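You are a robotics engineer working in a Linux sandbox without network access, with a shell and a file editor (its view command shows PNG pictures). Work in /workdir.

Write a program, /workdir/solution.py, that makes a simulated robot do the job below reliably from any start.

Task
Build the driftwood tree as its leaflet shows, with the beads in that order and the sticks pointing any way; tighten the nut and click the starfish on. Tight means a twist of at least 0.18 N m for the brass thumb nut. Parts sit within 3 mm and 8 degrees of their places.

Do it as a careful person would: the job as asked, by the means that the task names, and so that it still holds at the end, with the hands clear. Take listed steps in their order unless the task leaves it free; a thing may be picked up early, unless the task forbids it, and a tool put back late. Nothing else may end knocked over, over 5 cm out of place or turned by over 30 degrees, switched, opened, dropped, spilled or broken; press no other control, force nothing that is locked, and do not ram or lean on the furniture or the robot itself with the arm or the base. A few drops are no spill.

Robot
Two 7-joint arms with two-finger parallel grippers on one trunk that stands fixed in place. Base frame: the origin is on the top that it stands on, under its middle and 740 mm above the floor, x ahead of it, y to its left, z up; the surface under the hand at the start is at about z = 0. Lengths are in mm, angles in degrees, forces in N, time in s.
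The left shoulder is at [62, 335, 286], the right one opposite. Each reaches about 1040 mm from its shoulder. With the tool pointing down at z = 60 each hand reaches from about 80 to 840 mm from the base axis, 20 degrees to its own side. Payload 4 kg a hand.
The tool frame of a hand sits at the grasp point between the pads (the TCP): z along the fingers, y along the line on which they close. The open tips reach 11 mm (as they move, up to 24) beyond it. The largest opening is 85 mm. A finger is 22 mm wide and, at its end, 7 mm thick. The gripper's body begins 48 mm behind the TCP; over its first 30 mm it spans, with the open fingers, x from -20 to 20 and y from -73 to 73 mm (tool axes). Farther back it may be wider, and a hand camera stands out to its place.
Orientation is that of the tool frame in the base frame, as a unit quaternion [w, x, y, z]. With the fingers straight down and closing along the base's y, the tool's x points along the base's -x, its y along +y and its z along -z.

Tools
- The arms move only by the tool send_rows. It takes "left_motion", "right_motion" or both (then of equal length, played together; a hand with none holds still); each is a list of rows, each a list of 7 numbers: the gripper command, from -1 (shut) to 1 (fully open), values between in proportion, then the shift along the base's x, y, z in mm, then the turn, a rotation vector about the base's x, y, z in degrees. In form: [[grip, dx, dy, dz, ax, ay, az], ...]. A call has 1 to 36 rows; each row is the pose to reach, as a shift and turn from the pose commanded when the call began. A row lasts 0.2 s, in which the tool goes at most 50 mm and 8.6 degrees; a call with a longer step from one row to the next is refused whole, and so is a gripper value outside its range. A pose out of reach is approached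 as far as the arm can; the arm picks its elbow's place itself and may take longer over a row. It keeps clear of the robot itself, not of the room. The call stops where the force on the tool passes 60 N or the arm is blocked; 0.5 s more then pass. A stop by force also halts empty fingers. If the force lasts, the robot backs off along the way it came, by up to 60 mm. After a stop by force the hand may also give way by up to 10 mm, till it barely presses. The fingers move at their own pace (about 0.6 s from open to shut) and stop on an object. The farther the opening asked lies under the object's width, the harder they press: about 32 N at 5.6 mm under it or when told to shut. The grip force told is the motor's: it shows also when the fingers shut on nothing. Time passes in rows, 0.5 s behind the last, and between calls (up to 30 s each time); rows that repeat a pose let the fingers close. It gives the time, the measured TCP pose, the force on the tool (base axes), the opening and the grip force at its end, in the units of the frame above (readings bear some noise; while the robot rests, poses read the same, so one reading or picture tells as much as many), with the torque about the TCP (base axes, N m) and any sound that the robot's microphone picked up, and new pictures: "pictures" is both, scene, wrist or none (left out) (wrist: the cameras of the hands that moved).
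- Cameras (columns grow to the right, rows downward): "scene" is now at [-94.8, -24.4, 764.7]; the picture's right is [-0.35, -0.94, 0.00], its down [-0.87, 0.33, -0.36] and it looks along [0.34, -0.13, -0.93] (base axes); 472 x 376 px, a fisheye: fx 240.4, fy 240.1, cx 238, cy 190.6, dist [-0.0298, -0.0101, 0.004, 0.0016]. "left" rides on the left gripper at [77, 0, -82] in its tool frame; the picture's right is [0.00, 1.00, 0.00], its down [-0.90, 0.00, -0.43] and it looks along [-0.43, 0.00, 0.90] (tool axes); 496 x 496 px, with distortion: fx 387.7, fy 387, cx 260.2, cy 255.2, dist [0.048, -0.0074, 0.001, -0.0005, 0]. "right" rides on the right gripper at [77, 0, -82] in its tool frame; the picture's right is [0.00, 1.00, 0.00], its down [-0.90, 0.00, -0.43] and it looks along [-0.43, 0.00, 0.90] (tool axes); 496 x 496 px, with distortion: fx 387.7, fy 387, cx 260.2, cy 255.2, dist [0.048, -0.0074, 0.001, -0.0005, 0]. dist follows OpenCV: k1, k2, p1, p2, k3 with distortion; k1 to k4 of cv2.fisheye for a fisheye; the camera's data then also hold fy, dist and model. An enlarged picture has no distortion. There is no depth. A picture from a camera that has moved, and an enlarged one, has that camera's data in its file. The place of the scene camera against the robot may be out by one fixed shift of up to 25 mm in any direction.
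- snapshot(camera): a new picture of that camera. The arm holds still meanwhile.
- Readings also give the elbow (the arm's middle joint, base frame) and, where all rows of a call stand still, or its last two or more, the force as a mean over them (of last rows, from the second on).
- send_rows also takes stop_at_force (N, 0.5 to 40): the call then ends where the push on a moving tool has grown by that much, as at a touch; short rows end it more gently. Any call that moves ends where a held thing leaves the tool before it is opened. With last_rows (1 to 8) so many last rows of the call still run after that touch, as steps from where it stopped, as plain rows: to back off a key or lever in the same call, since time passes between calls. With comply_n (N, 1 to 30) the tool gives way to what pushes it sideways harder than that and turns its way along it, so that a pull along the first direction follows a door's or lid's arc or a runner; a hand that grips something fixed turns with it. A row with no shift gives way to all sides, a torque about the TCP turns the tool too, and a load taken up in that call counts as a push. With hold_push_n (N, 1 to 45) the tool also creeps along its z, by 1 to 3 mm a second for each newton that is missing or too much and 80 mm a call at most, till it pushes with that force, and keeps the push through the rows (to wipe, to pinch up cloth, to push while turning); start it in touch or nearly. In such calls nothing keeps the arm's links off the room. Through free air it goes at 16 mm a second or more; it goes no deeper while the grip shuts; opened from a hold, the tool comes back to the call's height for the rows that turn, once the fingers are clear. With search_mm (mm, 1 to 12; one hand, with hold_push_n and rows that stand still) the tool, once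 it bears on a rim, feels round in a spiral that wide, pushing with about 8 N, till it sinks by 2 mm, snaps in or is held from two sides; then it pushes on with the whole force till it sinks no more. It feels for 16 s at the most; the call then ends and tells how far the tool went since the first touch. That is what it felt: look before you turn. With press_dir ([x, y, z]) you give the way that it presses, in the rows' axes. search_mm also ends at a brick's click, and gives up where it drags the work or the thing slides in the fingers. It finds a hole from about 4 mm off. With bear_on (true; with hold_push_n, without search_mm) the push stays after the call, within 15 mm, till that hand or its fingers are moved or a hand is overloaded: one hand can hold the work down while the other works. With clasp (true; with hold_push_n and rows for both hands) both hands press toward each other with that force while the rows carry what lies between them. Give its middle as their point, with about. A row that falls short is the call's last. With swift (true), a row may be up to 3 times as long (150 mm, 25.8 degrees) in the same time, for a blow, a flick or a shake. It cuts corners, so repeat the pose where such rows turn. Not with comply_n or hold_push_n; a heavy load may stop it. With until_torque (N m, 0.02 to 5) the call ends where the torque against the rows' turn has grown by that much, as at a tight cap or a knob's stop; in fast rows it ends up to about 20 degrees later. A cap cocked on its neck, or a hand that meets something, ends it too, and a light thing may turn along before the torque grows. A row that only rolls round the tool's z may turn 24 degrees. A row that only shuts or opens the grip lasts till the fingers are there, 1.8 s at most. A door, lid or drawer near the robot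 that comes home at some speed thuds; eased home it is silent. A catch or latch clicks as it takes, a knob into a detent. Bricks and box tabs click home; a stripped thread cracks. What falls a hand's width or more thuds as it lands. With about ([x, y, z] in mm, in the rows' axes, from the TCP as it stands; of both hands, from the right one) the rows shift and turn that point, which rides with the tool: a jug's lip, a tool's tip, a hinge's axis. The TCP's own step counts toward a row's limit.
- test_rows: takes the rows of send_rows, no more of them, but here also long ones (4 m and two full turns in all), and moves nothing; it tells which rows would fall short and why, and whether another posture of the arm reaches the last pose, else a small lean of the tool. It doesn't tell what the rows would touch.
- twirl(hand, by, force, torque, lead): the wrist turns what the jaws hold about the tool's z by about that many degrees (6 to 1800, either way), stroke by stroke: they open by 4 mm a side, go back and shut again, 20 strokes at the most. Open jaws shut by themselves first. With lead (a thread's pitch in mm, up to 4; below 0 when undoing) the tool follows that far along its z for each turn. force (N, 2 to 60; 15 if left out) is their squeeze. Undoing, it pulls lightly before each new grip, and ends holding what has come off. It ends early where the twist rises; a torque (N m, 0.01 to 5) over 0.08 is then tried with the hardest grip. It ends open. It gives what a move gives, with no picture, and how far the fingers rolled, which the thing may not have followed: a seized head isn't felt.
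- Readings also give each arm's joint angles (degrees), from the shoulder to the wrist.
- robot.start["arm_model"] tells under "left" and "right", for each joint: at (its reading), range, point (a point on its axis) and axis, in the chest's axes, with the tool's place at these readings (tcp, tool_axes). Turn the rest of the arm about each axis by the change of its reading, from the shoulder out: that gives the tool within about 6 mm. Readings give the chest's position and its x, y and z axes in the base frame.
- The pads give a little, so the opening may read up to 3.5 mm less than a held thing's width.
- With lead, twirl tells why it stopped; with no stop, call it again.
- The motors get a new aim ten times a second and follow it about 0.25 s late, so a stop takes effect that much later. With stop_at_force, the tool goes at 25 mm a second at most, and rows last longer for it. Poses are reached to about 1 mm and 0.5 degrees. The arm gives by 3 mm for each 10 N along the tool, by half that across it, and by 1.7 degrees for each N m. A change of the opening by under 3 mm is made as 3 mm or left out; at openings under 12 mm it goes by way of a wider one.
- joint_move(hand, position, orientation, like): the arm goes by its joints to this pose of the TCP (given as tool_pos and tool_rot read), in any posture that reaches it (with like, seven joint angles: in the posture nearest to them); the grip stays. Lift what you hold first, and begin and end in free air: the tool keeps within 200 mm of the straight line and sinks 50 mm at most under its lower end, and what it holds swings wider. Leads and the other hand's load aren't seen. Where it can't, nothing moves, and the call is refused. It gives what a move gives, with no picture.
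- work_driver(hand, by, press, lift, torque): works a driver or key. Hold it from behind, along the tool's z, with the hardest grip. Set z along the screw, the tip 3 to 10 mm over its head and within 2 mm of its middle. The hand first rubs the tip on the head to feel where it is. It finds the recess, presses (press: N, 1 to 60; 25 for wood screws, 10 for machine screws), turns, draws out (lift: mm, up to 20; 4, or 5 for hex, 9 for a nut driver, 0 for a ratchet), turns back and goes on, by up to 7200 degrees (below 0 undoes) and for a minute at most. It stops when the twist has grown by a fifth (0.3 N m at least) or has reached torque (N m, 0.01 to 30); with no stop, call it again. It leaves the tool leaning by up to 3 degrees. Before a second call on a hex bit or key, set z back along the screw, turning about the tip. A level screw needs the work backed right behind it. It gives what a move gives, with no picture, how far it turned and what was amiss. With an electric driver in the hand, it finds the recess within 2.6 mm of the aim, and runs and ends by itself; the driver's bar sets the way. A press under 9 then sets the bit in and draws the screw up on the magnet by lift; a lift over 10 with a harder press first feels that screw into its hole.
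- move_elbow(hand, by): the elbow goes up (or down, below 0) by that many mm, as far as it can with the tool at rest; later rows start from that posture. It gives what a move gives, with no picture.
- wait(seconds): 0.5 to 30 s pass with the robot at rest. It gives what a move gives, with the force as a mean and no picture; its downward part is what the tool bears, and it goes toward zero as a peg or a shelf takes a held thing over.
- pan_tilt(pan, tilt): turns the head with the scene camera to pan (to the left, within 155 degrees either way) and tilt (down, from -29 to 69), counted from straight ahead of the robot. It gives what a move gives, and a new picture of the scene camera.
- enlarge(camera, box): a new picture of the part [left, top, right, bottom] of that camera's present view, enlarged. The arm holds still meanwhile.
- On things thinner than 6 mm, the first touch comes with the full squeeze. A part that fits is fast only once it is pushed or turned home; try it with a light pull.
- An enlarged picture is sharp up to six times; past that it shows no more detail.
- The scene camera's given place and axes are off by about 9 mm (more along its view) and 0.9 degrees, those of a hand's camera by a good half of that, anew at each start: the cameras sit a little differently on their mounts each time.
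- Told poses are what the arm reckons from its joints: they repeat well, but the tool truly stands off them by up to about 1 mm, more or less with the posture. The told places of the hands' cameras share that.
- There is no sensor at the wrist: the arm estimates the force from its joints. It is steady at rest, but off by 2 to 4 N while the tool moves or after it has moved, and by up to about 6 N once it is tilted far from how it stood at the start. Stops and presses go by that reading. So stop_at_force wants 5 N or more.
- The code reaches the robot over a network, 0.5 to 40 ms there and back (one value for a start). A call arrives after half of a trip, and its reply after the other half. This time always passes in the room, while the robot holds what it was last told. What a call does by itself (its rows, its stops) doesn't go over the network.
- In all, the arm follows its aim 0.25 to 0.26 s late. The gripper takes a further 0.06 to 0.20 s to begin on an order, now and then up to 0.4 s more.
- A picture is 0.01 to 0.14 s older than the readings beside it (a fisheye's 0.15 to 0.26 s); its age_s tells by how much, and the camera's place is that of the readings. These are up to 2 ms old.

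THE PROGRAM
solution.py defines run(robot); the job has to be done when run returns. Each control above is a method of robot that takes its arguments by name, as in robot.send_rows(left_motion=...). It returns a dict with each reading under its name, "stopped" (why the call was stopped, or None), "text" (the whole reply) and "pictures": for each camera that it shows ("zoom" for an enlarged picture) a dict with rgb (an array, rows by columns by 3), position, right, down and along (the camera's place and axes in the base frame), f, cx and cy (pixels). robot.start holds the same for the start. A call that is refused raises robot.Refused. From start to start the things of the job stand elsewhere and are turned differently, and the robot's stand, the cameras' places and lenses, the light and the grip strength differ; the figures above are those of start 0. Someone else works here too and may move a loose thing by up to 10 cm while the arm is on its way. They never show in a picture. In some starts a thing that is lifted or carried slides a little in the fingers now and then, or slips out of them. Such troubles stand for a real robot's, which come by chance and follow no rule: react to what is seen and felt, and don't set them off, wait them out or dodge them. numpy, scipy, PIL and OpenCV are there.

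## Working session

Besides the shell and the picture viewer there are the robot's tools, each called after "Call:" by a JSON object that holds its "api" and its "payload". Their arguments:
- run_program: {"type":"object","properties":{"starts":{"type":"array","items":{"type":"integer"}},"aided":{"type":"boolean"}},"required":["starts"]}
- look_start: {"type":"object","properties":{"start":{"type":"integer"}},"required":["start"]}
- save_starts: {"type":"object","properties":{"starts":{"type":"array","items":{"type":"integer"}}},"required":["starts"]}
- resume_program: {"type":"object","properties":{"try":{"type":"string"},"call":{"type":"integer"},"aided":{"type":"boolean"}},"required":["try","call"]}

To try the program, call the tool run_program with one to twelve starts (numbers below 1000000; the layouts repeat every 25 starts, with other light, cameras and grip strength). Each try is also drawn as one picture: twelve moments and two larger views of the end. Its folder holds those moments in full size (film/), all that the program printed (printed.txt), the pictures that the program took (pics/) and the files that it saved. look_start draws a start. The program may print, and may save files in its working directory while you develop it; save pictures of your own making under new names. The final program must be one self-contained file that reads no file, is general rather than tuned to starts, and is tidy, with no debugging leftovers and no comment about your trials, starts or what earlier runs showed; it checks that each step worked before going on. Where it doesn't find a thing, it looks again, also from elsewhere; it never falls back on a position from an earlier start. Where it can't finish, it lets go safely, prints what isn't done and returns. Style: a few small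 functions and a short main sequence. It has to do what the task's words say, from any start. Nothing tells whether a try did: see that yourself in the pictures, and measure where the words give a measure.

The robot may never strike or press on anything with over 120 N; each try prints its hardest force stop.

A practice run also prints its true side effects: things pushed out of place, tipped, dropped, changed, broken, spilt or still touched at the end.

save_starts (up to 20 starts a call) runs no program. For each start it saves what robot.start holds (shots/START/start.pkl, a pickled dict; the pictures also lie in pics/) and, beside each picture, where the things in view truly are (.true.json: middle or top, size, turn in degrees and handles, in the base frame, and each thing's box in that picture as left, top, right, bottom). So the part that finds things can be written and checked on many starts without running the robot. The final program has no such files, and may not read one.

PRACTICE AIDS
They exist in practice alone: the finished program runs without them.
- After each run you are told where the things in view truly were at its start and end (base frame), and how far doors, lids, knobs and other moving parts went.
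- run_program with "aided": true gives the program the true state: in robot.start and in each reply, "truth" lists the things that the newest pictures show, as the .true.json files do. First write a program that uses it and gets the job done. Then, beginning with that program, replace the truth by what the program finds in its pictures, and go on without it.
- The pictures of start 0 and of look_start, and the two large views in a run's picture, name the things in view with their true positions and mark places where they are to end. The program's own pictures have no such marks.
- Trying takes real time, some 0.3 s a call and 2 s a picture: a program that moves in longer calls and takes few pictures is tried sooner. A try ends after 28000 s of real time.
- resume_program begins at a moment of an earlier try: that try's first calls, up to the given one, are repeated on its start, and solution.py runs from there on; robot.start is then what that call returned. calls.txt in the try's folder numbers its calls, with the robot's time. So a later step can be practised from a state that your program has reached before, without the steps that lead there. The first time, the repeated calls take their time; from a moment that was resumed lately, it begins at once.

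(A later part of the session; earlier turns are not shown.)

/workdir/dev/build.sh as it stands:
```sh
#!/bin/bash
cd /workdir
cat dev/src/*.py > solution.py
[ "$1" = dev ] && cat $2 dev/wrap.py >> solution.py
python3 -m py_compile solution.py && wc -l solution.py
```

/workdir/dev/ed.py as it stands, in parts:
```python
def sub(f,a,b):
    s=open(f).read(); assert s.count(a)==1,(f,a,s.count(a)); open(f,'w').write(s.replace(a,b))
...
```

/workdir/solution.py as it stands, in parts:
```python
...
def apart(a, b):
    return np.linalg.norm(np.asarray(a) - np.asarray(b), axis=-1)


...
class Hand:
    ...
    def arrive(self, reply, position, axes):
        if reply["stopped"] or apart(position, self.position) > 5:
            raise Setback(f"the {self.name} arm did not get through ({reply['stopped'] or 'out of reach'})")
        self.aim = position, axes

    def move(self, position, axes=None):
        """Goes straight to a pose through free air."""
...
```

```bash
cd /workdir && cat dev/src/g_bench.py dev/src/h_steps.py dev/src/z_run.py
```

```text
# ---------------------------------------------------------------- the bench

ORDER = [part for pair in zip(STICKS, BEADS + [NUT]) for part in pair] + [STAR]
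LOOKOUTS = np.array([[230, 330], [200, 120], [430, 70], [430, 320], [380, 560]])
ROUND, TILTS = np.arange(0, 360, 15), np.arange(-22, THREAD_TILT + 1, 9)
Load = namedtuple("Load", "part point skew origin")  # skew: the hand's heading less the part's


class Bench:
    """The two hands, and what is known of the things on the table."""

    def __init__(self, robot):
        self.hands = [Hand(robot, "left"), Hand(robot, "right")]
        self.dice = np.random.default_rng(0)
        self.fitted, self.loose, self.foot = {}, {}, None
        self.views, self.scenery, self.fixtures, self.edge = [], ROBOT, None, None
        self.tried, self.misses = [], 0

    def park(self, hand):
        if not hand.parked:
            rest = find_stance(hand, ROBOT, np.array([330, hand.side * 560, 460]), [hand.side * 20], 25)
            hand.swing(rest.top, self.scenery + self.tree())
            hand.parked = True

    def go(self, stance):
        """Takes one hand to the top of a stance, with the other out of its way."""
        if stance.cost == np.inf:
            raise Setback("no arm finds a free way there")
        self.park(self.hands[stance.hand is self.hands[0]])
        self.tried.append(stance)
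        stance.hand.parked = False
        stance.hand.swing(stance.top, self.scenery + self.tree())
        return stance.hand

    def tour(self, hand, shift):
        """Views straight down from high above a hand's half of the table."""
        hand.set_opening(85)
        for xy in (LOOKOUTS + shift) * [1, hand.side]:
            stance = find_stance(hand, ROBOT, at_height(xy, 450), hand.side * np.array([-20, 20]), 25, bias=[0, 0.5])
            if stance.cost < np.inf:
                self.views.append((hand, self.go(stance).look()))
        hand.tint = table_tint([view.picture for taker, view in self.views if taker is hand])

    def survey(self):
        """Looks over the table, from other places too while something is missing."""
        self.views = []
        for shift in (0, 1, 1):
            for hand in self.hands:
                self.tour(hand, shift * self.dice.uniform(-60, 80, 2))
            if self.take_stock():
                return
        if not self.foot:
            raise Setback("the stone foot is not in sight")

    def take_stock(self):
        """Places the foot, the loose parts and all else from the views; tells whether nothing is missing."""
        views = [view.adjust(hand.tint, hand.mount) for hand, view in self.views]
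        sights = [(apart(place.xy, view.origin[:2]) + 500 * doubt, part, place)
                  for view in views for part, place, doubt in find_parts(view, view.origin[:2], 400, 1.25)]
        found = {}
        for _, part, place in sorted(sights, key=lambda sight: sight[0]):
            if all(apart(place.xy, other.xy) > 20 for other in found.values()) and part is not SOME_STICK:
                found.setdefault(part, place)
        self.loose.update((part, place) for part, place in found.items() if part not in self.fitted)
        foot = find_foot(views)
        if not (foot and self.foot and apart(foot.xy, self.foot.xy) < 8):
            self.foot = foot
        self.map_scenery(views)
        return bool(self.foot) and len(self.loose) + len(self.fitted) == len(ORDER)

    def seek_stray(self, part):
        """Looks through the views again for a part that does not lie flat."""
        views = [view for _, view in self.views]
        known = [block for block in self.tree() if block.bottom < 0 or part in STICKS]
        place = find_stray(views, part, known + self.fixtures + self.outlines())
        if place:
            self.loose[part] = place
            self.map_scenery(views)

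    def map_scenery(self, views):
        """Takes whatever else covers the table as in the way; the larger, the taller."""
        top, covered = map_table(views)
        slopes = [Block(corners(*leaflet, LEAFLET_DEPTH * (1 - k / 10), LEAFLET_WIDTH), LEAFLET_TOP * (k + 1) / 10)
                  for leaflet in find_leaflets(views, covered) for k in range(10)]
        for known in ROBOT + slopes + self.tree() + self.outlines():
            covered &= known.distance > (45 if known in ROBOT else 18)
        labels, _ = ndimage.label(covered)
        large = (np.bincount(labels.ravel()) * MAP_STEP ** 2 > 150 ** 2)[labels]
        self.scenery = ROBOT + slopes + [Block(covered, 90), Block(covered & large, LEAFLET_TOP)]
        self.edge = Block(~top, 0)

    def seat(self):
        """The height at which the next part is to rest."""
        return COLLAR_TOP + sum(part.height for part in self.fitted)

    def tree(self):
        """The foot, the rod and the parts on it, as things in the way."""
        if not self.foot:
            return []
        tops = COLLAR_TOP + np.cumsum([part.height for part in self.fitted])
        return [Block(corners(*self.foot, FOOT_SIDE, FOOT_SIDE), FOOT_TOP), post(self.foot.xy, 14, ROD_TOP)] + [
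            Block(corners(self.foot.xy, heading, part.length, part.width + part.length / 12), top, top - part.height)
            for (part, heading), top in zip(self.fitted.items(), tops)]

    def outlines(self, but=None):
        return [Block(corners(*place, part.length, part.width), part.height)
                for part, place in self.loose.items() if part is not but]

    def around(self, part):
        """All that is in the way of handling a part."""
        return self.scenery + self.outlines(but=part) + self.tree()


# ---------------------------------------------------------------- choosing a way

PLAY = 14  # how much wider than a part the fingers come to it and leave it


def cheapest(stances):
    return min(stances, key=lambda stance: stance.cost)


def ready_hold(part):
    """The tilt at which a part is picked for the rod, the tilt there, and its hole's mouth in the tool frame."""
    tilt = 0 if part is NUT else THREAD_TILT
    if part is STAR:
        return tilt, tilt - STAR_LEAN, grasp_point(part, tilt) + STAR_MOUTH @ attitude(0, tilt)
    return tilt, tilt, grasp_point(part, tilt)


def swerves(bench, xy):
    """Where a hand may come down on its way to a place: above it, or farther from a shoulder or the tree."""
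    hazards = (xy - bench.foot.xy, 130), (xy - SHOULDER[:2] * [1, np.sign(xy[1])], 180)
    return [np.zeros(2)] + [200 * normalise(away) - away for away, near in hazards if apart(away, 0) < near]


def table_stance(bench, hand, blocks, part, place, tilt, bias=0):
    """How a hand best takes a part from a place on the table, or lays it there."""
    headings = np.add(place.heading, [0] if part is STAR else [0, 180] if part in STICKS else ROUND)
    return cheapest(find_stance(hand, blocks, at_height(place.xy, 0), headings, tilt, grasp_point(part, tilt),
                                (85, part.width + PLAY), bias + swerve.any() / 2, swerve)
                    for swerve in swerves(bench, place.xy))


def rod_stance(bench, hand, part):
    """A way onto the rod that leaves room to get at the parts still on the table."""
    blocks, seat = bench.scenery + bench.outlines(but=part), at_height(bench.foot.xy, bench.seat())
    bias, spines = penalty(room_for(blocks, part, seat, ROUND), 10), spine(part, seat, ROUND)[..., :2]
    for other, place in bench.loose.items():
        if other is not part:
            bias += np.exp((90 - apart(spines, place.xy).min(axis=1)) / 25)
    return find_stance(hand, blocks, seat, ROUND, *ready_hold(part)[1:], [part.width + PLAY] * 2, bias)


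def pick_stance(bench, blocks, part, place, onward):
    """The best grip from which the same hand goes on to one of the onward stances."""
    return cheapest(table_stance(bench, s.hand, blocks, part, place, ready_hold(part)[0], s.cost) for s in onward)


def lay_stance(bench, hand):
    """A way to a free spot, well in from the table's edge, from which the held part can be taken to the rod."""
    part, _, skew, origin = hand.load
    blocks, onward = bench.around(part), [rod_stance(bench, h, part) for h in bench.hands]
    spots = np.mgrid[170:580:30, -700:450:30, 0:1].reshape(3, -1).T
    room = np.minimum(*(room_for(b, part, spots[:, None], ROUND) / k for b, k in ((blocks, 1), ([bench.edge], 4))))
    lays = []
    for index in np.argsort(-np.minimum(room, 45) + bench.dice.uniform(0, 25, room.shape), axis=None)[:500]:
        spot, heading = np.unravel_index(index, room.shape)
        place = Place(spots[spot, :2], ROUND[heading])
        bias = penalty(room[spot, heading], 15) + min(pick_stance(bench, blocks, part, place, onward).cost, 50)
        lays.append(table_stance(bench, hand, blocks, part, Place(place.xy, place.heading + skew), origin.tilt, bias))
        if len(lays) > 80 and cheapest(lays).cost < cheapest(onward).cost + 4:
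            break
    return cheapest(lays)


def detour_stance(bench, blocks, part):
    """The best grip of all, whatever may follow."""
    xy, heading = bench.loose[part]
    return cheapest(table_stance(bench, hand, blocks, part, Place(xy, heading + skew), tilt, tilt < 0)
                    for hand, skew, tilt in product(bench.hands, (0, 180), TILTS))


def nudge_stance(bench, part):
    """A way for the shut fingers to shift a part to where it has room: stance, shift, and whether by its top."""
    (xy, heading), blocks, options = bench.loose[part], bench.around(part), []
    for slant, hand, tilt, swerve, on_top in product(ROUND[::2], bench.hands, TILTS[::2], swerves(bench, xy), (0, 1)):
        shift, (along, across) = at_height(65 * unit(heading + slant), 0), abs(unit(slant)) + 1e-6
        behind = xy - (min(part.length / 2 / along, part.width / 2 / across) + 18) * unit(heading + slant)
        start = at_height(xy, part.height) if on_top else at_height(behind, 3 + abs(tilt) / 6)
        tip = np.array([-11 * np.sign(tilt) * on_top, 0, finger_reach(0)])
        room = room_for(blocks + [bench.edge], part, at_height(xy, 0) + np.outer([0.4, 0.85], shift), heading)
        bias = (2 if on_top else along) + min(penalty(min(room + [12, 0]), 15), 8)
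        stance = find_stance(hand, blocks, start, ROUND[::2], tilt, tip, (0, 0), bias, swerve)
        gap = hand_gap(blocks, hand_spheres(0), stance.position + np.outer([0.5, 1], shift), stance.top.axes).min()
        options.append((stance._replace(cost=stance.cost + penalty(gap + 8, 8)), shift, on_top))
    return min(options, key=lambda option: option[0].cost)


# ---------------------------------------------------------------- the steps

TWIST = 0.25  # N m; well over what counts as tight, and short of where the fingers slip
HOLE_RINGS, NUT_RINGS = (3.6, 4.6), (3.1, 13.3)  # radii of the round edges that show from above


def sight_rod(hand, xy, half):
    view = hand.look(at_height(xy, ROD_TOP), half + 8)
    tip = find_rod_tip(view, xy, half)
    if tip is None:
        raise Setback("the rod's tip is not where it was")
    return view, tip


def circle_rod(bench, hand):
    """Sights of the rod's tip from far and near, on sides as unlike as the hand can reach."""
    xy, sights, bias = bench.foot.xy, [], bench.dice.uniform(0, 0.5, len(ROUND))
    for aside in (32, -32, 32):
        stance = cheapest(find_stance(hand, bench.scenery, at_height(xy, ROD_TOP + 45), ROUND, tilt,
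                                      np.array([0, aside, 0]), bias=bias + tilt / 40) for tilt in (0, 45))
        if stance.cost < 8:
            bias += 4 * np.exp(-(wrap(ROUND - stance.heading) / 70) ** 2)
            sights.append(sight_rod(bench.go(stance), xy, 24))
            hand.move(stance.position)
            sights.append(sight_rod(hand, sights[-1][1], 18))
    return sights


def fit_mount(sights, xy, doubt):
    """The camera's shift and turn under which all sights of the rod's tip agree, and that place near xy."""
    pixels, usual = [view.pixel(at_height(tip, ROD_TOP - 1)) for view, tip in sights], np.r_[np.zeros(6), xy]

    def misses(guess):
        tip = at_height(guess[6:], ROD_TOP - 1)
        views = [view.adjust(view.tint[:2], guess[:6]) for view, _ in sights]
        off = [(v.pixel(tip) - pixel) * apart(tip, v.origin) / v.picture["f"] for v, pixel in zip(views, pixels)]
        return np.r_[(guess - usual) / [4, 4, 8, 0.5, 0.5, 0.5, doubt, doubt], np.ravel(off) / 0.3]

    solution = least_squares(misses, least_squares(misses, usual, loss="soft_l1").x, loss="cauchy")
    if np.sum(apart(solution.fun[6:].reshape(-1, 2), 0) > 6) > len(sights) // 5:
        raise Setback("the sights of the rod's tip disagree")
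    return solution.x[:6], solution.x[6:]


def calibrate(bench):
    """Finds how the hand cameras sit; the nearer hand goes first, and places the rod for the other."""
    for hand, doubt in zip(sorted(bench.hands, key=lambda h: -h.side * bench.foot.xy[1]), (20, 1)):
        hand.mount, xy = fit_mount(circle_rod(bench, hand), bench.foot.xy, doubt)
        bench.foot = Place(xy, bench.foot.heading)
    bench.take_stock()
    bench.fixtures = bench.scenery + [Block(bench.edge.distance < 12, 0)]


def sight_part(hand, part, place):
    """A part's place from a close look."""
    finds = find_parts(hand.look(), place.xy, part.length / 2 + 45, 0.7)
    for named, found, _ in finds:
        if (named is part or named is SOME_STICK and part in STICKS) and apart(found.xy, place.xy) < 16:
            swing = wrap(found.heading - place.heading, 180) if part.length > part.width else 0
            if abs(swing) < 12:
                return found.xy, swing
    raise Setback("it is not where it was")


def pick(bench, part, stance, look_heights=(KNEE, 45)):
    """Comes down on a part, aiming anew after each look, and grips and lifts it."""
    hand, place, heading = bench.go(stance), bench.loose[part], stance.heading
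    point, swerve = grasp_point(part, stance.tilt), hand.shaft - stance.position[:2]
    hand.set_opening(85)
    for height in look_heights:
        axes = attitude(heading, stance.tilt)
        hand.move(at_height(place.xy + swerve * height / KNEE, height) - axes @ point, axes)
        if height < KNEE or apart(swerve, 0) < 20:
            xy, swing = sight_part(hand, part, place)
            place, heading = Place(xy, place.heading + swing), heading + swing
    axes = attitude(heading, stance.tilt)
    hand.set_opening(part.width + PLAY)
    hand.move(at_height(place.xy, part.height + 6) - axes @ point, axes)
    if hand.lower(at_height(place.xy, 0) - axes @ point, 8) > 3:
        raise Setback("the fingers met something")
    hand.set_opening(0)
    if abs(hand.opening - part.width + 2) > 5:
        raise Setback("the fingers did not close on it")
    hand.load, bench.misses = Load(part, point, heading - place.heading, stance._replace(position=hand.aim[0])), 0
    del bench.loose[part]
    hand.rise()


def lay_down(bench, stance):
    """Sets the held part on the table, and lets go of it."""
    hand = bench.go(stance)
    part, point, skew, _ = hand.load
    if apart(hand.shaft, stance.position[:2]) > 8:
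        hand.move(at_height(hand.shaft, stance.position[2] + KNEE))
    hand.move(stance.position + 22 * UP)
    hand.lower(stance.position, 7)
    hand.let_go(PLAY)
    bench.loose[part] = Place((hand.position + hand.axes @ point)[:2], stance.heading - skew)
    hand.rise()


def nudge(bench, part):
    """Drags a part by its top, or sweeps the shut fingers through its place: high, to tip it flat, then low."""
    stance, shift, on_top = nudge_stance(bench, part)
    stance.hand.set_opening(0)
    hand = bench.go(stance)
    hand.move(at_height(hand.shaft, stance.position[2] + KNEE))
    if hand.lower(stance.position + 30 * UP, 8) > 3:
        raise Setback("the fingers met something")
    if on_top:
        hand.lower(stance.position, 6)
        hand.send(np.outer(np.linspace(0, 1, 20) ** 2, np.r_[shift, 0, 0, 0]), hold_push_n=8, press_dir=[0, 0, -1])
    else:
        for start in (stance.position + 17 * UP, stance.position):
            if hand.lower(start, 8) < 3:
                hand.lower(start + shift, 8)
                hand.move(start)
    hand.rise()


def turn_over(bench, part):
    """Turns a disc over in two quarter turns, with a new grip while it stands on its edge."""
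    blocks, spot = bench.around(part), at_height(bench.loose[part].xy, 0)
    pairs = ([find_stance(hand, blocks, spot, [heading], tilt, grasp_point(part, tilt))
              for tilt in (THREAD_TILT, THREAD_TILT - 90)] for hand, heading in product(bench.hands, ROUND))
    forward, backward = min(pairs, key=lambda pair: pair[0].cost + pair[1].cost)
    for look_heights in ((KNEE, 45), ()):
        pick(bench, part, forward, look_heights)
        lay_down(bench, backward)


def fetch(bench, part):
    """Picks a part up ready for the rod; one that lies badly for that is first laid elsewhere."""
    if part not in bench.loose:
        raise Setback("it is not in sight")
    bench.misses += 1
    if bench.misses > 2 and bench.misses % 2:
        nudge(bench, part)
        raise Setback("it cannot be gripped as it lies")
    blocks, onward = bench.around(part), [rod_stance(bench, hand, part) for hand in bench.hands]
    stance = pick_stance(bench, blocks, part, bench.loose[part], onward)
    if not stance.cost < cheapest(onward).cost + 3:
        detour = detour_stance(bench, blocks, part)
        pick(bench, part, detour)
        lay_down(bench, lay_stance(bench, detour.hand))
        stance = pick_stance(bench, blocks, part, bench.loose[part], onward)
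    pick(bench, part, stance)
    return stance.hand


def find_hole(hand):
    """The mouth of the held part's hole in the tool frame, from a look between the fingers."""
    part, point, _, _ = hand.load
    top = hand.position + hand.axes @ point + (part.height - 0.5) * UP
    hole = find_rings(hand.look(top, 18), top, NUT_RINGS if part is NUT else HOLE_RINGS)
    if hole is None:
        raise Setback("its hole is not in sight between the fingers")
    return point + at_height(hole - top[:2], 0) @ hand.axes


def locate_rod(bench, stance):
    """Takes a hand beside the rod, and measures where the rod's tip is; a look from the side only checks that."""
    ahead, aside = unit(stance.heading), unit(stance.heading + 90)
    shift = at_height(-36 * ahead - 26 * aside, 15) if stance.tilt >= 0 else at_height(-30 * ahead, 45)
    bench.go(stance).move(stance.position + shift + (ROD_TOP - bench.seat()) * UP)
    tip = sight_rod(stance.hand, bench.foot.xy, 14)[1]
    if stance.tilt >= 0 or abs(aside @ (tip - bench.foot.xy)) > 4:
        bench.foot = Place(tip, bench.foot.heading)


def start_on_rod(bench, hand, mouth):
    """Feeds a held part's hole over the rod's tip; gives the TCP's place for the mouth at height 0."""
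    bottom = at_height(bench.foot.xy, 0) - hand.aim[1] @ mouth
    for height in (20, 5):
        hand.move(bottom + (ROD_TOP + height) * UP)
    if hand.lower(bottom + (ROD_TOP - 7) * UP, 9) > 3:
        hand.send(np.zeros((1, 6)), hold_push_n=8, search_mm=3, press_dir=[0, 0, -1])
        bottom = at_height(hand.position, bottom[2])
    if hand.position[2] - bottom[2] > ROD_TOP - 4:
        raise Setback("its hole missed the rod")
    return bottom


def thread(bench, part):
    """Takes a part down the rod as far as it slides."""
    hand = fetch(bench, part)
    stance = rod_stance(bench, hand, part)
    locate_rod(bench, stance)
    bottom = start_on_rod(bench, hand, ready_hold(part)[2] if part is STAR else find_hole(hand))
    gap = hand.lower(bottom + (bench.seat() + 0.5) * UP, 7 if part in (NUT, STAR) else 12)
    if part is NUT and gap < 2.5:
        hand.rise()
        lay_down(bench, lay_stance(bench, hand))
        turn_over(bench, part)
        raise Setback("its thread does not catch that way up")
    hand.let_go(2 * PLAY)
    hand.move(hand.aim[0] - (part.height + 10) * hand.axes[:, 2])
    hand.rise()
    if part is not STAR and not tops_the_tree(bench, hand, part):
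        raise Setback("it is not seen on the tree")
    bench.fitted[part] = stance.heading


def tops_the_tree(bench, hand, part):
    """Whether a hand above the tree sees the part, rather than the one before it, round the rod."""
    top = at_height(bench.foot.xy, bench.seat() + part.height - 1)
    patch = Patch(hand.look(top, 40), top, 12, 0.5)
    tints = patch.sample(patch.tint, top[:2] + np.vstack([radius * RING for radius in range(5, 11)]))
    beneath = [COLLAR, *(other.tint for other in bench.fitted)][-1]
    nearest = np.argmin([apart(tints, tint) for tint in (TABLE, part.tint, beneath, BRASS)], axis=0)
    return np.mean(nearest == 1) > (0.55 if part in STICKS else 0.25)


def come_over(bench, height, opening, heading=0, bias=0):
    """Brings the handier hand, pointing down, high over the rod to work at a height there."""
    target = at_height(bench.foot.xy, height)
    hand = bench.go(cheapest(find_stance(h, bench.scenery, target, heading + ROUND, 0, bias=bias) for h in bench.hands))
    hand.set_opening(opening)
    return hand


def tighten(bench):
    """Runs the nut down its thread and tightens it."""
    top, height = at_height(bench.foot.xy, bench.seat() + 3), THREAD_START + finger_reach(NUT.width)
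    hand = come_over(bench, height, NUT.width + PLAY)
    hand.move(at_height(top[:2] - 50 * unit(bench.tried[-1].heading), height + 60))
    xy = find_rings(hand.look(top, 28), top, NUT_RINGS[1:])
    if xy is None:
        raise Setback("the nut is not in sight on the rod")
    bench.foot = Place(xy, bench.foot.heading)
    hand.move(at_height(xy, height + 30))
    for _ in range(8):
        if hand.lower(at_height(xy, height), 9) > 3:
            raise Setback("the fingers met something")
        if "torque asked for" in hand.twirl(720, TWIST):
            break
    else:
        raise Setback("the nut does not come tight")
    hand.twirl(60, TWIST + 0.05)
    hand.rise()


def press_star(bench, side, force):
    """Pinches the starfish's faces, which sets it upright and along a side of the foot, and pushes it down the rod.

    Tells whether it is there. One that stands edge on to the fingers does not turn, and is not pushed.
    """
    pinch = at_height(bench.foot.xy, STAR_GRIP + finger_reach(STAR_THICKNESS))
    hand = come_over(bench, pinch[2], 75, bench.foot.heading + 90 * side, 50 * abs(unit(ROUND)[:, 1]))
    hand.move(pinch + 32 * UP)
    if hand.lower(pinch, 8) < 3:
        hand.set_opening(0)
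    width = hand.opening
    if abs(width - STAR_THICKNESS) < 5:
        hand.lower(pinch - 22 * UP, force)
    hand.set_opening(75)
    hand.rise()
    return width > STAR_THICKNESS / 2


def click_on(bench):
    """Presses the starfish home till it clicks: along either side of the foot, lightly and then harder."""
    nearest = 1 + round((bench.fitted[STAR] - bench.foot.heading) / 90)
    for side, force in enumerate((20, 20, 32, 32), nearest):
        if not press_star(bench, side, force):
            raise Setback("it is not felt on the rod")
        if any("snap" in hand.heard for hand in bench.hands):
            return
    raise Setback("it does not click")


def fit(bench, part):
    """Puts a part on the tree, and makes the nut and the starfish fast."""
    if part not in bench.fitted:
        thread(bench, part)
    if part is NUT:
        tighten(bench)
    if part is STAR:
        click_on(bench)


def free_hands(bench):
    """Leaves both hands empty, at travel height."""
    for hand in bench.hands:
        if hand.load:
            stuck = apart(hand.shaft, hand.load.origin.top.position[:2]) < 1
            lay_down(bench, hand.load.origin if stuck else lay_stance(bench, hand))
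        elif not hand.parked:
            hand.let_go(PLAY)
            hand.rise()


def is_on_tree(bench, part):
    """Whether a part that got out of hand is on the rod; there, the starfish may be taken for one on the table."""
    if part is STAR:
        return press_star(bench, 0, 20)
    return part not in bench.loose and tops_the_tree(bench, come_over(bench, TRAVEL, 85), part)


def recover(bench, part=None):
    """Frees the hands and finds everything anew, the part in work too."""
    bench.fitted.pop(part, None)
    free_hands(bench)
    bench.loose.pop(part, None)
    bench.survey()
    if part and is_on_tree(bench, part):
        bench.fitted[part] = bench.tried[-1].heading
        bench.loose.pop(part, None)
    elif part and part not in bench.loose:
        bench.seek_stray(part)


def persist(bench, step, *part):
    """Does a step, and after a setback looks round and tries again another way."""
    trouble = None
    for hand in bench.hands:
        hand.shunned.clear()
    for _ in range(20):
        try:
            if trouble:
                print(*(f"The {p.name}:" for p in part), f"{trouble}. Trying again.")
                recover(bench, *part)
            return step(bench, *part)
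        except Setback as setback:
            trouble = setback
            for stance in bench.tried[-2:]:
                stance.hand.shunned.append(stance)
    raise trouble


def withdraw(bench):
    """Leaves the hands empty and out of the way."""
    free_hands(bench)
    for hand in bench.hands:
        bench.park(hand)


def run(robot):
    bench, to_do = Bench(robot), list(ORDER)
    try:
        persist(bench, Bench.survey)
        persist(bench, calibrate)
        while to_do:
            persist(bench, fit, to_do[0])
            del to_do[0]
    except Setback as setback:
        print(f"Stopped: {setback}. Not fitted:", ", ".join(part.name for part in to_do))
    try:
        persist(bench, withdraw)
    except Setback as setback:
        print(f"The hands are not parked: {setback}.")
```

```bash
cd /workdir && cat dev/src/e_plan.py dev/src/d_table.py
```

```text
# ---------------------------------------------------------------- planning

SHOULDER, UPPER_ARM, FOREARM, HAND_LENGTH, ARM_RADIUS = np.array([62.0, 335.0, 286.0]), 421, 314, 310, 55
CAMERA_PLACE, CAMERA_AXES = np.array([77, 0, -82]), np.array([[0, 1, 0], [-0.903, 0, -0.43], [-0.43, 0, 0.903]])
JOINT_SIGNS = {1: np.array([-1, 1, 1, 1, 1, 1, 1]), -1: np.array([1, 1, -1, 1, -1, 1, -1])}
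JOINT_LIMITS = np.array([175, 126, 175, 145, 130, 117, 175])
SWIVELS = np.arange(-75, 76, 15)
BOWS = np.random.default_rng(0).normal(size=(300, 7)) * np.outer(np.linspace(0, 1, 300), [1, 1, 1, 1, 0, 1, 0])
TRAVEL = 360      # height of the TCP on the way from one place to another
KNEE = 150        # on this last stretch down, the hand may come in at a slant
THREAD_TILT = 50  # so the rod passes the camera, which then looks down through a held part's hole
Posture = namedtuple("Posture", "position axes joints")
Arm = namedtuple("Arm", "position axes joints points motion")
Stance = namedtuple("Stance", "cost hand heading tilt position top")


def normalise(vectors):
    return vectors / np.linalg.norm(vectors, axis=-1, keepdims=True)


def ball_joint(rotation):
    """The three angles of a shoulder or wrist that give a rotation."""
    return np.degrees([np.arctan2(rotation[..., 1, 2], rotation[..., 0, 2]),
                       np.arccos(np.clip(rotation[..., 2, 2], -1, 1)),
                       np.arctan2(rotation[..., 2, 1], -rotation[..., 2, 0])])


def solve_arm(side, wrist, axes, swivel):
    """Joint angles for places of the wrist, tool axes and swivels of the elbow from on top."""
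    shoulder, swivel = SHOULDER * [1, side, 1], np.radians(swivel)[..., None]
    span, way = apart(wrist, shoulder)[..., None], normalise(wrist - shoulder)
    high = normalise(UP - way[..., 2:] * way)
    out = high * np.cos(swivel) + np.cross(way, high) * np.sin(swivel)
    ahead = np.clip((UPPER_ARM ** 2 - FOREARM ** 2 + span ** 2) / (2 * span * UPPER_ARM), -1, 1)
    upper, hinge = way * ahead + out * np.sqrt(1 - ahead ** 2), np.cross(out, way)
    fore = normalise(wrist - shoulder - UPPER_ARM * upper)
    upper_axes, fore_axes = (np.stack([np.cross(hinge, link), hinge, link], axis=-1) for link in (upper, fore))
    pan, lean, roll = ball_joint(upper_axes)
    back, bend = abs(pan) + abs(roll) > 180, np.degrees(np.arccos(np.clip((upper * fore).sum(axis=-1), -1, 1)))
    joints = [wrap(pan + 180 * back), np.where(back, -lean, lean), wrap(roll + 180 * back), bend,
              *ball_joint(np.swapaxes(fore_axes, -1, -2) @ axes * [-1, -1, 1])]
    return np.stack(joints, axis=-1) * JOINT_SIGNS[side]


def follow_arm(side, joints):
    """For joint angles: the tool's pose, points along the arm, and the tool's motion by each joint."""
    angles = np.moveaxis(joints * JOINT_SIGNS[side], -1, 0)
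    links = list(accumulate(map(turn, "zyzyzyz", angles), np.matmul))
    shoulder, axes = SHOULDER * [1, side, 1], links[6] * [-1, -1, 1]
    elbow = shoulder + UPPER_ARM * links[2][..., 2]
    wrist = elbow + FOREARM * links[3][..., 2]
    position = wrist + HAND_LENGTH * axes[..., 2]
    points = [elbow + (end - elbow) * share for end, shares in ((wrist, (0, 0.25, 0.5, 0.75)), (shoulder, (0.2, 0.35)))
              for share in shares]
    hinges = np.stack([link[..., 2 - k % 2] for k, link in enumerate(links)], axis=-2) * JOINT_SIGNS[side][:, None]
    levers = np.stack([position - centre for centre in [shoulder] * 3 + [elbow] + [wrist] * 3], axis=-2)
    motion = np.concatenate([np.cross(hinges, levers), hinges], axis=-1)
    return Arm(position, axes, joints, np.stack(points, axis=-2), motion)


def steer(side, arm, position, axes):
    """The arm after the least turn of its joints that takes the tool to a pose near by, as rows do."""
    error = np.concatenate([position - arm.position, np.cross(arm.axes, axes, axis=-2).sum(axis=-1) / 2], axis=-1)
    square = np.swapaxes(arm.motion, -1, -2) @ arm.motion + 1e-6 * np.eye(6)
    return follow_arm(side, arm.joints + np.degrees(arm.motion @ np.linalg.solve(square, error[..., None]))[..., 0])


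def joint_margin(joints):
    """Degrees to spare before a limit, a straight elbow or a straight wrist."""
    spare = (JOINT_LIMITS - abs(joints)).min(axis=-1)
    return np.minimum.reduce([spare, joints[..., 3] - 15, joints[..., 5] - 10])


def hand_spheres(opening):
    """The hand as spheres in the tool frame: rows of x, y, z and radius."""
    half, tip = opening / 2, finger_reach(opening)
    left = np.array([[6, half + 4, tip - 5, 5], [-6, half + 4, tip - 5, 5], [4, half + 6, tip - 20, 8],
                     [-4, half + 6, tip - 20, 8], [0, half + 10, -16, 13], [0, 0.4 * half + 32, -52, 23],
                     [0, 22, -75, 25], [-40, 3, -95, 21], [82, 18, -97, 24], [45, 12, -150, 42]])
    middle = [[0, 0, -105, 42]] + [[0, 0, z, 49] for z in (-160, -210, -260, -310)]
    return np.vstack([left, left * [1, -1, 1, 1], middle])


class Block:
    """Something in the way: an outline or a mask of the map's cells, between two heights."""

    def __init__(self, shape, top, bottom=-np.inf):
        mask = shape if shape.dtype == bool else map_mask(shape)
        self.distance = MAP_STEP * cv2.distanceTransform(np.uint8(~mask), cv2.DIST_L2, 5).clip(0, 999)
        self.top, self.bottom = top, bottom


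def post(xy, radius, *heights):
    return Block(xy + radius * unit(np.arange(0, 360, 15)), *heights)


ROBOT = [post((-10, 0), 55, 900)] + [
    post(SHOULDER[:2] * [1, side], *size) for side in (1, -1) for size in ((55, 400), (75, 350, 220))]
TABLE_TOP = Block(np.ones((MAP_CELLS,) * 2, bool), 30)
BEHIND = Block(corners(np.array([-300, 0]), 0, 300, 2000), np.inf)
OTHER_ARM = {side: [post(SHOULDER[:2] * [1, -side], 75, 800, 220),
                    Block(corners(np.array([-230, -400 * side]), 0, 400, 800), np.inf, 400)] for side in (1, -1)}


def clearance(blocks, centres, radii):
    """The least gap between the blocks and spheres listed along the last axis."""
    cells, z = map_cells(centres[..., :2]), centres[..., 2]
    gaps = (np.hypot(b.distance[cells[..., 0], cells[..., 1]], z - z.clip(b.bottom, b.top)) for b in blocks)
    return (reduce(np.minimum, gaps) - radii).min(axis=-1)


def penalty(spare, scale):
    return np.where(spare > 0, np.exp(-np.maximum(spare, 0) / scale), np.inf)


def grasp_point(part, tilt):
    """Where the middle of a held part's underside is in the tool frame; the fingers just clear the table."""
    off_middle = 11 * tilt / THREAD_TILT
    lift = 1.2 + (11 - abs(off_middle)) * np.sin(np.radians(abs(tilt)))
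    return np.array([-off_middle, 0, finger_reach(part.width - 2)]) - lift * (UP @ attitude(0, tilt))


def spine(part, middle, headings):
    """Points along a level part, at places and headings."""
    along = unit(headings)[..., None, :] * np.linspace(-0.5, 0.5, 11)[:, None] * (part.length - part.width)
    return middle[..., None, :] + along @ np.eye(2, 3)


def room_for(blocks, part, middle, headings):
    return clearance(blocks, spine(part, middle, headings), part.width / 2 + 3)


def hand_gap(blocks, spheres, places, axes):
    return clearance(blocks, places[..., None, :] + spheres[:, :3] @ np.swapaxes(axes, -1, -2), spheres[:, 3])


def find_stance(hand, blocks, target, headings, tilt, point=np.zeros(3), openings=(85, 85), bias=0, swerve=(0, 0)):
    """The easiest posture in which a point of the tool comes down on a target, from above or by a swerve."""
    headings, blocks = np.asarray(headings, float), blocks + OTHER_ARM[hand.side]
    axes = attitude(headings, tilt)
    position = target - axes @ point
    places = np.linspace(np.maximum(position, [-np.inf, -np.inf, TRAVEL]), position, 8)
    places[..., :2] += np.minimum((places - position)[..., 2:] / KNEE, 1) * swerve
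    gap = np.minimum(hand_gap(blocks, hand_spheres(openings[0]), places[:-1], axes).min(axis=0),
                     hand_gap(blocks, hand_spheres(openings[1]), position, axes))
    bias = bias + np.minimum(2 * penalty(gap, 8) + 0.3 * penalty(gap, 30), 10 + 10 * penalty(gap + 8, 4))
    bias += 0.6 * sum((abs(wrap(headings - failed.heading)) < 40) & (apart(position, failed.position) < 40)
                      for failed in hand.shunned) ** 2
    top = solve_arm(hand.side, (places[0] - HAND_LENGTH * axes[..., 2])[:, None], axes[:, None], SWIVELS)
    arms = list(accumulate(places[1:], lambda arm, place: steer(hand.side, arm, place[:, None], axes[:, None]),
                           initial=follow_arm(hand.side, top)))
    joints, points = np.array([arm.joints for arm in arms]), np.array([arm.points for arm in arms])
    cost = (bias[:, None] + penalty(joint_margin(joints).min(axis=0), 12) + (SWIVELS / 150) ** 2
            + penalty(45 - abs(np.diff(joints, axis=0)).max(axis=(0, -1)), 10)
            + penalty(clearance(blocks, points, ARM_RADIUS).min(axis=0), 30)
            + abs(top - hand.joints)[..., 3:].max(axis=-1) / 500)
    best, swivel = np.unravel_index(np.argmin(cost), cost.shape)
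    return Stance(cost[best, swivel], hand, headings[best], tilt, position[best],
                  Posture(places[0, best], axes[best], top[best, swivel]))


def hopping_way(hand, blocks, goal):
    """Postures on the way to a goal: all joints turn evenly, some in a bow that keeps hand and load clear."""
    spheres = hand_spheres(hand.opening)
    if hand.load:
        part, point, _, origin = hand.load
        load = point + spine(part, np.zeros(3), 0) @ attitude(0, origin.tilt)
        spheres = np.vstack([spheres, np.c_[load, np.full(len(load), part.width)]])
    share, blocks = np.linspace(0, 1, 15)[1:-1, None], blocks + OTHER_ARM[hand.side] + [TABLE_TOP]
    for bows in (20 * BOWS, 45 * BOWS, 80 * BOWS):
        joints = hand.joints + share * (goal.joints - hand.joints) + np.sin(np.pi * share) * bows[:, None]
        places, axes, _, points, _ = follow_arm(hand.side, joints)
        gap = np.minimum(hand_gap(blocks + [BEHIND], spheres, places, axes), clearance(blocks, points, ARM_RADIUS - 15))
        cost = (penalty(gap, 25) + penalty(joint_margin(joints), 4)).sum(axis=1) + apart(bows, 0) / 100
        if cost.min() < np.inf:
            best = np.argmin(cost)
            return [Posture(*posture) for posture in zip(places[best], axes[best], joints[best])]
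    raise Setback("the arm finds no free way")


# ---------------------------------------------------------------- finding the larger things

MAP_MIDDLE, MAP_HALF, MAP_STEP = np.array([400.0, -100.0]), 840, 3
MAP_CELLS = 2 * MAP_HALF // MAP_STEP + 1


def map_cells(xy):
    return np.clip(np.rint((xy - MAP_MIDDLE + MAP_HALF) / MAP_STEP), 0, MAP_CELLS - 1).astype(np.int32)


def map_mask(outline):
    return cv2.fillConvexPoly(np.zeros((MAP_CELLS,) * 2, np.uint8), map_cells(outline)[:, ::-1].copy(), 1) > 0


def overlay(views, z):
    """One by one, what the views show of the whole map at a height."""
    return (Patch(view, at_height(MAP_MIDDLE, z), MAP_HALF, MAP_STEP) for view in views)


def match_shape(patch, layer, headings, shape):
    """Score and place of the best fit; shape(along, across) gives the masks inside and outside."""
    offsets, fits = patch.offsets(250), []
    for heading in headings:
        xy, score = patch.peak(template_score(layer, *shape(offsets @ unit(heading), offsets @ unit(heading + 90))))
        fits.append((score, Place(xy, heading)))
    return max(fits, key=lambda fit: fit[0])


def find_foot(views):
    """The place of the stone foot: a square that is the table's colour in no view, or None."""
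    def square(along, across):
        out = np.maximum(abs(along), abs(across)) - FOOT_SIDE / 2
        return np.clip(np.minimum([-out, out], [out + 25, 25 - out]) / 6, 0, 1)

    stone, table, seen = sum(np.uint8([p.like(STONE, 0.15), p.like(TABLE, 0.12), p.seen])
                             for p in overlay(views, FOOT_TOP))
    likely = np.where(table, 0, 0.5 + stone / np.maximum(seen, 1) / 2)
    score, place = match_shape(next(overlay(views, FOOT_TOP)), likely, range(0, 90, 2), square)
    return place if score > 0.5 else None


def largest_area(mask):
    labels, _ = ndimage.label(mask)
    return labels == 1 + np.argmax(np.bincount(labels.ravel(), minlength=2)[1:])


def find_stray(views, part, known):
    """The place of something of a part's colour that is not known, such as that part on its edge."""
    votes = sum(tinted_like(part, p.tint) - 1.5 * p.like(TABLE, 0.12) - 0.25 * p.seen for p in overlay(views, 15))
    unknown = np.all([block.distance > 6 for block in known], axis=0)
    cells = MAP_MIDDLE - MAP_HALF + MAP_STEP * np.argwhere(largest_area((votes > 1.2) & unknown))
    if len(cells) * MAP_STEP ** 2 < part.length * part.width / 12:
        return None
    return Place(cells.mean(axis=0), bearing(np.linalg.eigh(np.cov(cells.T))[1][:, 1]))


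def map_table(views):
    """Two masks of the map's cells: the table top, and what on it is covered in every view."""
    bare = ndimage.binary_opening(np.any([p.like(TABLE, 0.13) for p in overlay(views, 0)], axis=0), np.ones((3, 3)))
    largest = np.uint8(largest_area(bare))
    top = cv2.fillConvexPoly(largest, cv2.convexHull(cv2.findNonZero(largest)), 1) > 0
    return top, ndimage.binary_opening(top & ~bare, np.ones((4, 4)))


def find_leaflets(views, covered):
    """The places of the leaflets that stand like tents at the back of the table."""
    def front_edge(along, across):
        out = np.maximum(-along, abs(across) - LEAFLET_WIDTH / 2)
        return (out < 0) & (along < 50), (out > 0) & (out < 20) & (along < 50)

    patch, rest, places = next(overlay(views, 0)), np.uint8(covered), []
    while True:
        score, edge = match_shape(patch, rest, range(-30, 31, 2), front_edge)
        if score < 0.6:
            return places
        places.append(Place(edge.xy + unit(edge.heading) * (LEAFLET_DEPTH / 2 - 4), edge.heading))
        rest[map_mask(corners(*places[-1], 2 * LEAFLET_DEPTH, LEAFLET_WIDTH))] = 0
```

```bash
cd /workdir && cat dev/src/b_view.py dev/src/c_find.py; cat dev/ed.py
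```

```text
# ---------------------------------------------------------------- pictures

def log_colours(rgb):
    """Per pixel: log(red / green), log(blue / green) and log brightness."""
    logs = np.log(cv2.GaussianBlur(rgb.astype(np.float32), (0, 0), 0.6) + 4)
    return np.dstack([logs[..., 0] - logs[..., 1], logs[..., 2] - logs[..., 1], logs.mean(axis=2)])


def table_tint(pictures):
    """The table's colour in one camera's pictures: it is the bluest large area."""
    tints = np.concatenate([log_colours(p["rgb"])[::4, ::4, :2].reshape(-1, 2) for p in pictures])
    blueness = tints[:, 1] - tints[:, 0]
    tint = np.median(tints[blueness > np.percentile(blueness, 80)], axis=0)
    for _ in range(3):
        tint = np.median(tints[apart(tints, tint) < 0.07], axis=0)
    return tint


class View:
    """A hand camera's picture with the tool's pose; mount is the camera's shift and turn."""

    def __init__(self, picture, pose, opening, tint=(0, 0), mount=np.zeros(6)):
        self.picture, self.pose, self.opening = picture, pose, opening
        self.adjust(tint, mount)

    def adjust(self, tint, mount):
        told = np.column_stack([self.picture[k] for k in ("right", "down", "along")])
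        self.origin = self.picture["position"] + told @ mount[:3]
        self.axes = told @ Rotation.from_rotvec(mount[3:], degrees=True).as_matrix()
        self.tint = np.float32([*tint, 0])
        return self

    def pixel(self, points):
        """Where points of the room are in the picture."""
        camera, local = self.picture, (points - self.origin) @ self.axes
        depth = np.maximum(local[..., 2], 1)
        x, y = np.clip(local[..., 0] / depth, -1.2, 1.2), np.clip(local[..., 1] / depth, -1.2, 1.2)
        k1, k2, p1, p2 = camera.get("dist", np.zeros(4))[:4]
        r2 = x * x + y * y
        gain = 1 + k1 * r2 + k2 * r2 * r2 + 2 * p1 * y + 2 * p2 * x
        return np.stack([camera["cx"] + camera["f"] * (x * gain + p2 * r2),
                         camera["cy"] + camera.get("fy", camera["f"]) * (y * gain + p1 * r2)], axis=-1)

    def slide(self, point, z):
        """The point at height z on the line of sight through the given one."""
        return self.origin + (point - self.origin) * (z - self.origin[2]) / (point[2] - self.origin[2])

    def behind_fingers(self, points):
        """Which points the hand's own fingers hide."""
        position, axes = self.pose
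        eye, rays = (self.origin - position) @ axes, (points - self.origin) @ axes
        hidden = False
        for face in (12, -12):
            hit = eye + rays * ((face - eye[0]) / np.minimum(rays[..., :1], -1e-3))
            hidden |= (hit[..., 2] < finger_reach(self.opening) + 4) & (abs(hit[..., 1]) > self.opening / 2 - 2)
        return hidden

    def colours(self, points):
        """Tint and brightness at a grid of points; NaN where the picture does not reach."""
        pixels = self.pixel(points).astype(np.float32)
        return cv2.remap(log_colours(self.picture["rgb"]) - self.tint, pixels, None, cv2.INTER_LINEAR,
                         borderValue=(np.nan,) * 3)


class Patch:
    """What a view shows of a level square, as if from straight above; rows run along x."""

    def __init__(self, view, centre, half, step, fingers=False):
        ticks = np.arange(-half, half + step / 2, step)
        self.view, self.step, self.z = view, step, centre[2]
        self.corner = centre[:2] + ticks[0]
        points = np.stack(np.meshgrid(ticks, ticks, [0], indexing="ij"), axis=-1)[:, :, 0] + centre
        self.colours = view.colours(points)
        self.seen = np.isfinite(self.colours[..., 0]) & (fingers | ~view.behind_fingers(points))
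        self.colours[~self.seen] = np.nan
        self.tint, self.light = self.colours[..., :2], self.colours[..., 2]

    def like(self, tint, tolerance):
        return apart(self.tint, tint) < tolerance

    def xy(self, cell):
        return self.corner + self.step * np.asarray(cell, float)

    def sample(self, layer, xy):
        cells = np.clip(np.rint((xy - self.corner) / self.step).astype(int), 0, len(layer) - 1)
        return layer[cells[..., 0], cells[..., 1]]

    def smooth(self, layer, sigma):
        return cv2.GaussianBlur(np.float32(layer), (0, 0), sigma / self.step)

    def offsets(self, half):
        """The level offsets of the cells of a template."""
        count = int(half / self.step)
        return np.moveaxis(np.mgrid[-count:count + 1, -count:count + 1], 0, -1) * self.step

    def peak(self, score):
        """Where a score is highest, to a fraction of a cell, and its value there."""
        row, column = np.unravel_index(np.argmax(score[1:-1, 1:-1]), np.subtract(score.shape, 2))
        near = score[row:row + 3, column:column + 3]
        nudge = [(a - c) / min(2 * (a - 2 * b + c), -1e-9) for a, b, c in (near[:, 1], near[1])]
        return self.xy(np.array([row, column]) + 1 + np.clip(nudge, -1, 1)), float(near[1, 1])


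def template_score(layer, inside, outside):
    """At each cell: the layer's mean under one mask less its mean under the other."""
    kernel = inside / inside.sum() - outside / outside.sum()
    return cv2.filter2D(np.float32(layer), -1, np.float32(kernel), borderType=cv2.BORDER_REPLICATE)


# ---------------------------------------------------------------- finding the parts

RING = unit(np.arange(0, 360, 30))


def dark_spots(patch):
    """Middles of spots of a hole's size that are darker than nearly all their rim."""
    light = patch.smooth(np.nan_to_num(patch.light), 1.2)
    rim = np.sort([ndimage.shift(light, -7.5 * way / patch.step, order=0) for way in RING], axis=0)
    contrast = np.where(patch.smooth(patch.seen, 2) > 0.98, rim[2] - light, 0)
    peaks = (contrast > 0.3) & (contrast == ndimage.maximum_filter(contrast, int(9 / patch.step)))
    for cell in np.argwhere(peaks):
        around = patch.xy(cell) + patch.offsets(5.5)
        shade = patch.sample(light, around)
        weight = np.clip((shade.min() + np.median(shade[0])) / 2 - shade, 0, 0.15) + 1e-9
        yield (around * weight[..., None]).sum(axis=(0, 1)) / weight.sum()


def measure_stick(patch, hole):
    """The heading of the stick round a hole, and the length that each end in sight gives."""
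    headings, steps = np.arange(0, 360, 3), np.arange(8, 130.0)
    rays = hole + unit(headings)[:, None] * steps[:, None]
    tints = patch.sample(patch.tint, rays)
    wood = apart(tints, WOOD) < np.minimum(apart(tints, TABLE), 0.2)
    runs = np.cumprod(ndimage.binary_closing(wood, np.ones((1, 5)), border_value=1), axis=1).sum(axis=1)
    spans = runs + np.roll(runs, len(runs) // 2) + 2 * steps[0]
    best = int(np.argmax(ndimage.gaussian_filter1d(spans.astype(float), 1, mode="wrap")))
    if spans[best] < 55 or not 20 < spans[(best + len(runs) // 4) % len(runs)] < 42:
        return None
    body = np.vstack([ray[:run] for ray, run in zip(rays, runs)]) - hole
    body = body[abs(body @ unit(headings[best] + 90)) < 20]
    heading = bearing(np.linalg.eigh(body.T @ body)[1][:, 1])
    ridge = hole + np.outer(np.r_[-28:-7, 8:29], unit(heading))
    flanks = ridge + np.multiply.outer([[-27, -22, -17], [17, 22, 27]], unit(heading + 90))[:, :, None]
    free = patch.sample(patch.like(TABLE, 0.14), flanks).any(axis=1).mean(axis=1)
    light = patch.sample(patch.light, ridge)
    if free.min() < 0.6 or not np.std(light + light[::-1]) < 0.24:  # the sum evens out a shadow, but not speckles
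        return None
    ends = [best, (best + len(runs) // 2) % len(runs)]
    beyond = [hole + np.outer(runs[end] + steps[0] + [6, 10], unit(headings[end])) for end in ends]
    clear = [patch.sample(patch.like(TABLE, 0.14), points).all() for points in beyond]
    return heading, 2 * (runs[ends][clear] + steps[0])


def tinted_like(part, tint):
    return apart(part.tint, tint) < 0.05 + 0.17 * np.hypot(*part.tint)


def name_part(patch, hole):
    """The part that a hole belongs to, its heading, and whether one end alone told its length."""
    rim = patch.sample(patch.colours, hole + 7.5 * RING)
    colour = np.median(rim, axis=0)
    tint, strength = colour[:2], np.hypot(*colour[:2])
    if not (apart(rim[:, :2], tint) < 0.08 + 0.2 * strength).sum() >= 9:
        return None
    stick = measure_stick(patch, hole) if apart(tint, WOOD) < 0.08 else None
    if stick:
        heading, lengths = stick
        fitting = [s for s in STICKS if len(lengths) and np.ptp(lengths) < 30 and abs(s.length - lengths.mean()) < 13]
        return (fitting + [SOME_STICK])[0], heading, len(lengths) < 2
    around = patch.sample(patch.colours, hole + np.vstack([radius * RING for radius in range(17, 30, 3)]))
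    part, table = min(BEADS + [NUT], key=lambda p: apart(p.tint, tint)), apart(around[:, :2], TABLE) < 0.14
    alike = apart(around * [1, 1, 0.3], colour * [1, 1, 0.3]) < 0.05 + 0.4 * strength
    joined = ~table & (alike | (apart(around[:, :2], CORAL) < 0.25))
    if table.mean() < 0.55 or joined.mean() > 0.09 or not tinted_like(part, tint):
        return None
    return (part, 0, False) if strength > 0.3 or colour[2] > np.median(around[table, 2]) + 0.25 else None


def find_star(patch):
    """The starfish's place, with the heading in which its socket points, if it is in sight."""
    labels, count = ndimage.label(ndimage.binary_fill_holes(patch.like(CORAL, 0.3)))
    brass = patch.xy(np.argwhere(patch.tint[..., 1] - 0.6 * patch.tint[..., 0] < -0.95)) if count else []
    for label in 1 + np.flatnonzero(abs(np.bincount(labels.ravel())[1:] * patch.step ** 2 - 1000) < 350):
        cells = patch.xy(np.argwhere(labels == label))
        middle = cells.mean(axis=0)
        spokes, socket = (cells - middle) @ [1, 1j], brass[abs(apart(brass, middle) - 28) < 12]
        arms = (spokes ** 5 / np.maximum(abs(spokes), 1) ** 3).sum() / (abs(spokes) ** 2).sum()
        if abs(arms) > 0.2 and len(socket) * patch.step ** 2 > 40:
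            rough = bearing(np.median(socket, axis=0) - middle)
            heading = rough + wrap(np.degrees(np.angle(arms)) / 5 + 180 - rough, 72)
            return Place(middle - STAR_MIDDLE * unit(heading), heading)
    return None


def find_parts(view, xy, half, step):
    """What lies on the table round xy: for each find the part, its place and whether it is in doubt."""
    patch = Patch(view, at_height(xy, 12), half, step)
    for hole in dark_spots(patch):
        named = name_part(patch, hole)
        if named:
            part, heading, doubt = named
            yield part, Place(view.slide(at_height(hole, patch.z), part.height - 1)[:2], heading), doubt
    star = find_star(patch)
    if star:
        yield STAR, star, False


def find_rod_tip(view, xy, half):
    """The middle of the rod's top near xy, or None: the round end of a brass bar of its width."""
    patch = Patch(view, at_height(xy, ROD_TOP - 1), half, 0.15, fingers=True)
    off_hue = np.maximum(abs(patch.tint[..., 0] - 0.22) - 0.22, 0)
    brassy = np.nan_to_num(np.clip((-patch.tint[..., 1] - 2 * off_hue - 0.3) / 0.3, 0, 1))
    tail = view.slide(at_height(xy, ROD_TOP - 13), patch.z)[:2] - xy
    offsets = patch.offsets(12)
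    along = offsets @ tail / (tail @ tail)
    off_axis = apart(offsets, np.clip(along, 0, 1)[..., None] * tail)
    edge, ahead = np.clip((ROD_RADIUS - off_axis) / patch.step + 0.5, 0, 1), along < 1
    rough, score = patch.peak(template_score(brassy, edge * ahead, (1 - edge) * ahead * (off_axis < 5)))
    return rough if score > 0.5 else None


def find_rings(view, centre, radii):
    """The middle of round edges of these radii near a point at their height, or None."""
    patch = Patch(view, centre, max(radii) + 9, 0.15, fingers=True)
    along_x, along_y = np.gradient(patch.smooth(np.nan_to_num(patch.colours), 0.2), patch.step, axis=(0, 1))
    edges, offsets = ((along_x + 1j * along_y) ** 2).sum(axis=2), patch.offsets(max(radii) + 1) @ [1, 1j]
    edges /= abs(edges) + 0.15 ** 2
    weight = sum(np.exp(-((abs(offsets) - radius) / 0.25) ** 2) for radius in radii)
    kernel = weight * np.exp(2j * np.angle(offsets)) / weight.sum()
    xy, score = patch.peak(sum(cv2.filter2D(np.float32(side(edges)), -1, np.float32(side(kernel)))
                               for side in (np.real, np.imag)))
    return xy if score > 0.35 else None
def sub(f,a,b):
    s=open(f).read(); assert s.count(a)==1,(f,a,s.count(a)); open(f,'w').write(s.replace(a,b))
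def between(f,a,b,new):
    s=open(f).read(); i=s.index(a); j=s.index(b,i) if b else len(s); open(f,'w').write(s[:i]+new+s[j:])
A,B,C,D,E,F,G,H,Z=['/workdir/dev/src/'+n+'.py' for n in 'a_head b_view c_find d_table e_plan f_hand g_bench h_steps z_run'.split()]
```

```bash
cd /workdir/dev && cat > edit1.py <<'EOF'
from ed import *
sub(F,'''                self.aim = position, axes
                break
''','''                if apart(position, self.position) < 5:
                    self.aim = position, axes
                break
''')
EOF
python3 edit1.py && cd .. && dev/build.sh && awk 'length>120' solution.py | wc -l && python3 -m pyflakes solution.py 2>/dev/null; grep -n -B4 "^def withdraw" solution.py; grep -n "self.heard\|\.heard" solution.py; cp solution.py dev/final_061.py; rm -rf dev/src_061; cp -r dev/src dev/src_061; ls runs | tail -5; df -h /workdir | tail -1; free -m
```

```text
1253 solution.py
0
1229-                stance.hand.shunned.append(stance)
1230-    raise trouble
1231-
1232-
1233:def withdraw(bench):
590:        self.heard = ""
601:        self.heard += str(reply.get("heard", ""))
1169:        if any("snap" in hand.heard for hand in bench.hands):
058_start917
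058_start918
059_start907
060_start907
061_start907
/dev/vda        252G   22G   61G  26% /
               total        used        free      shared  buff/cache   available
Mem:            3984         366        3479          13         400        3618
Swap:              0           0           0
```

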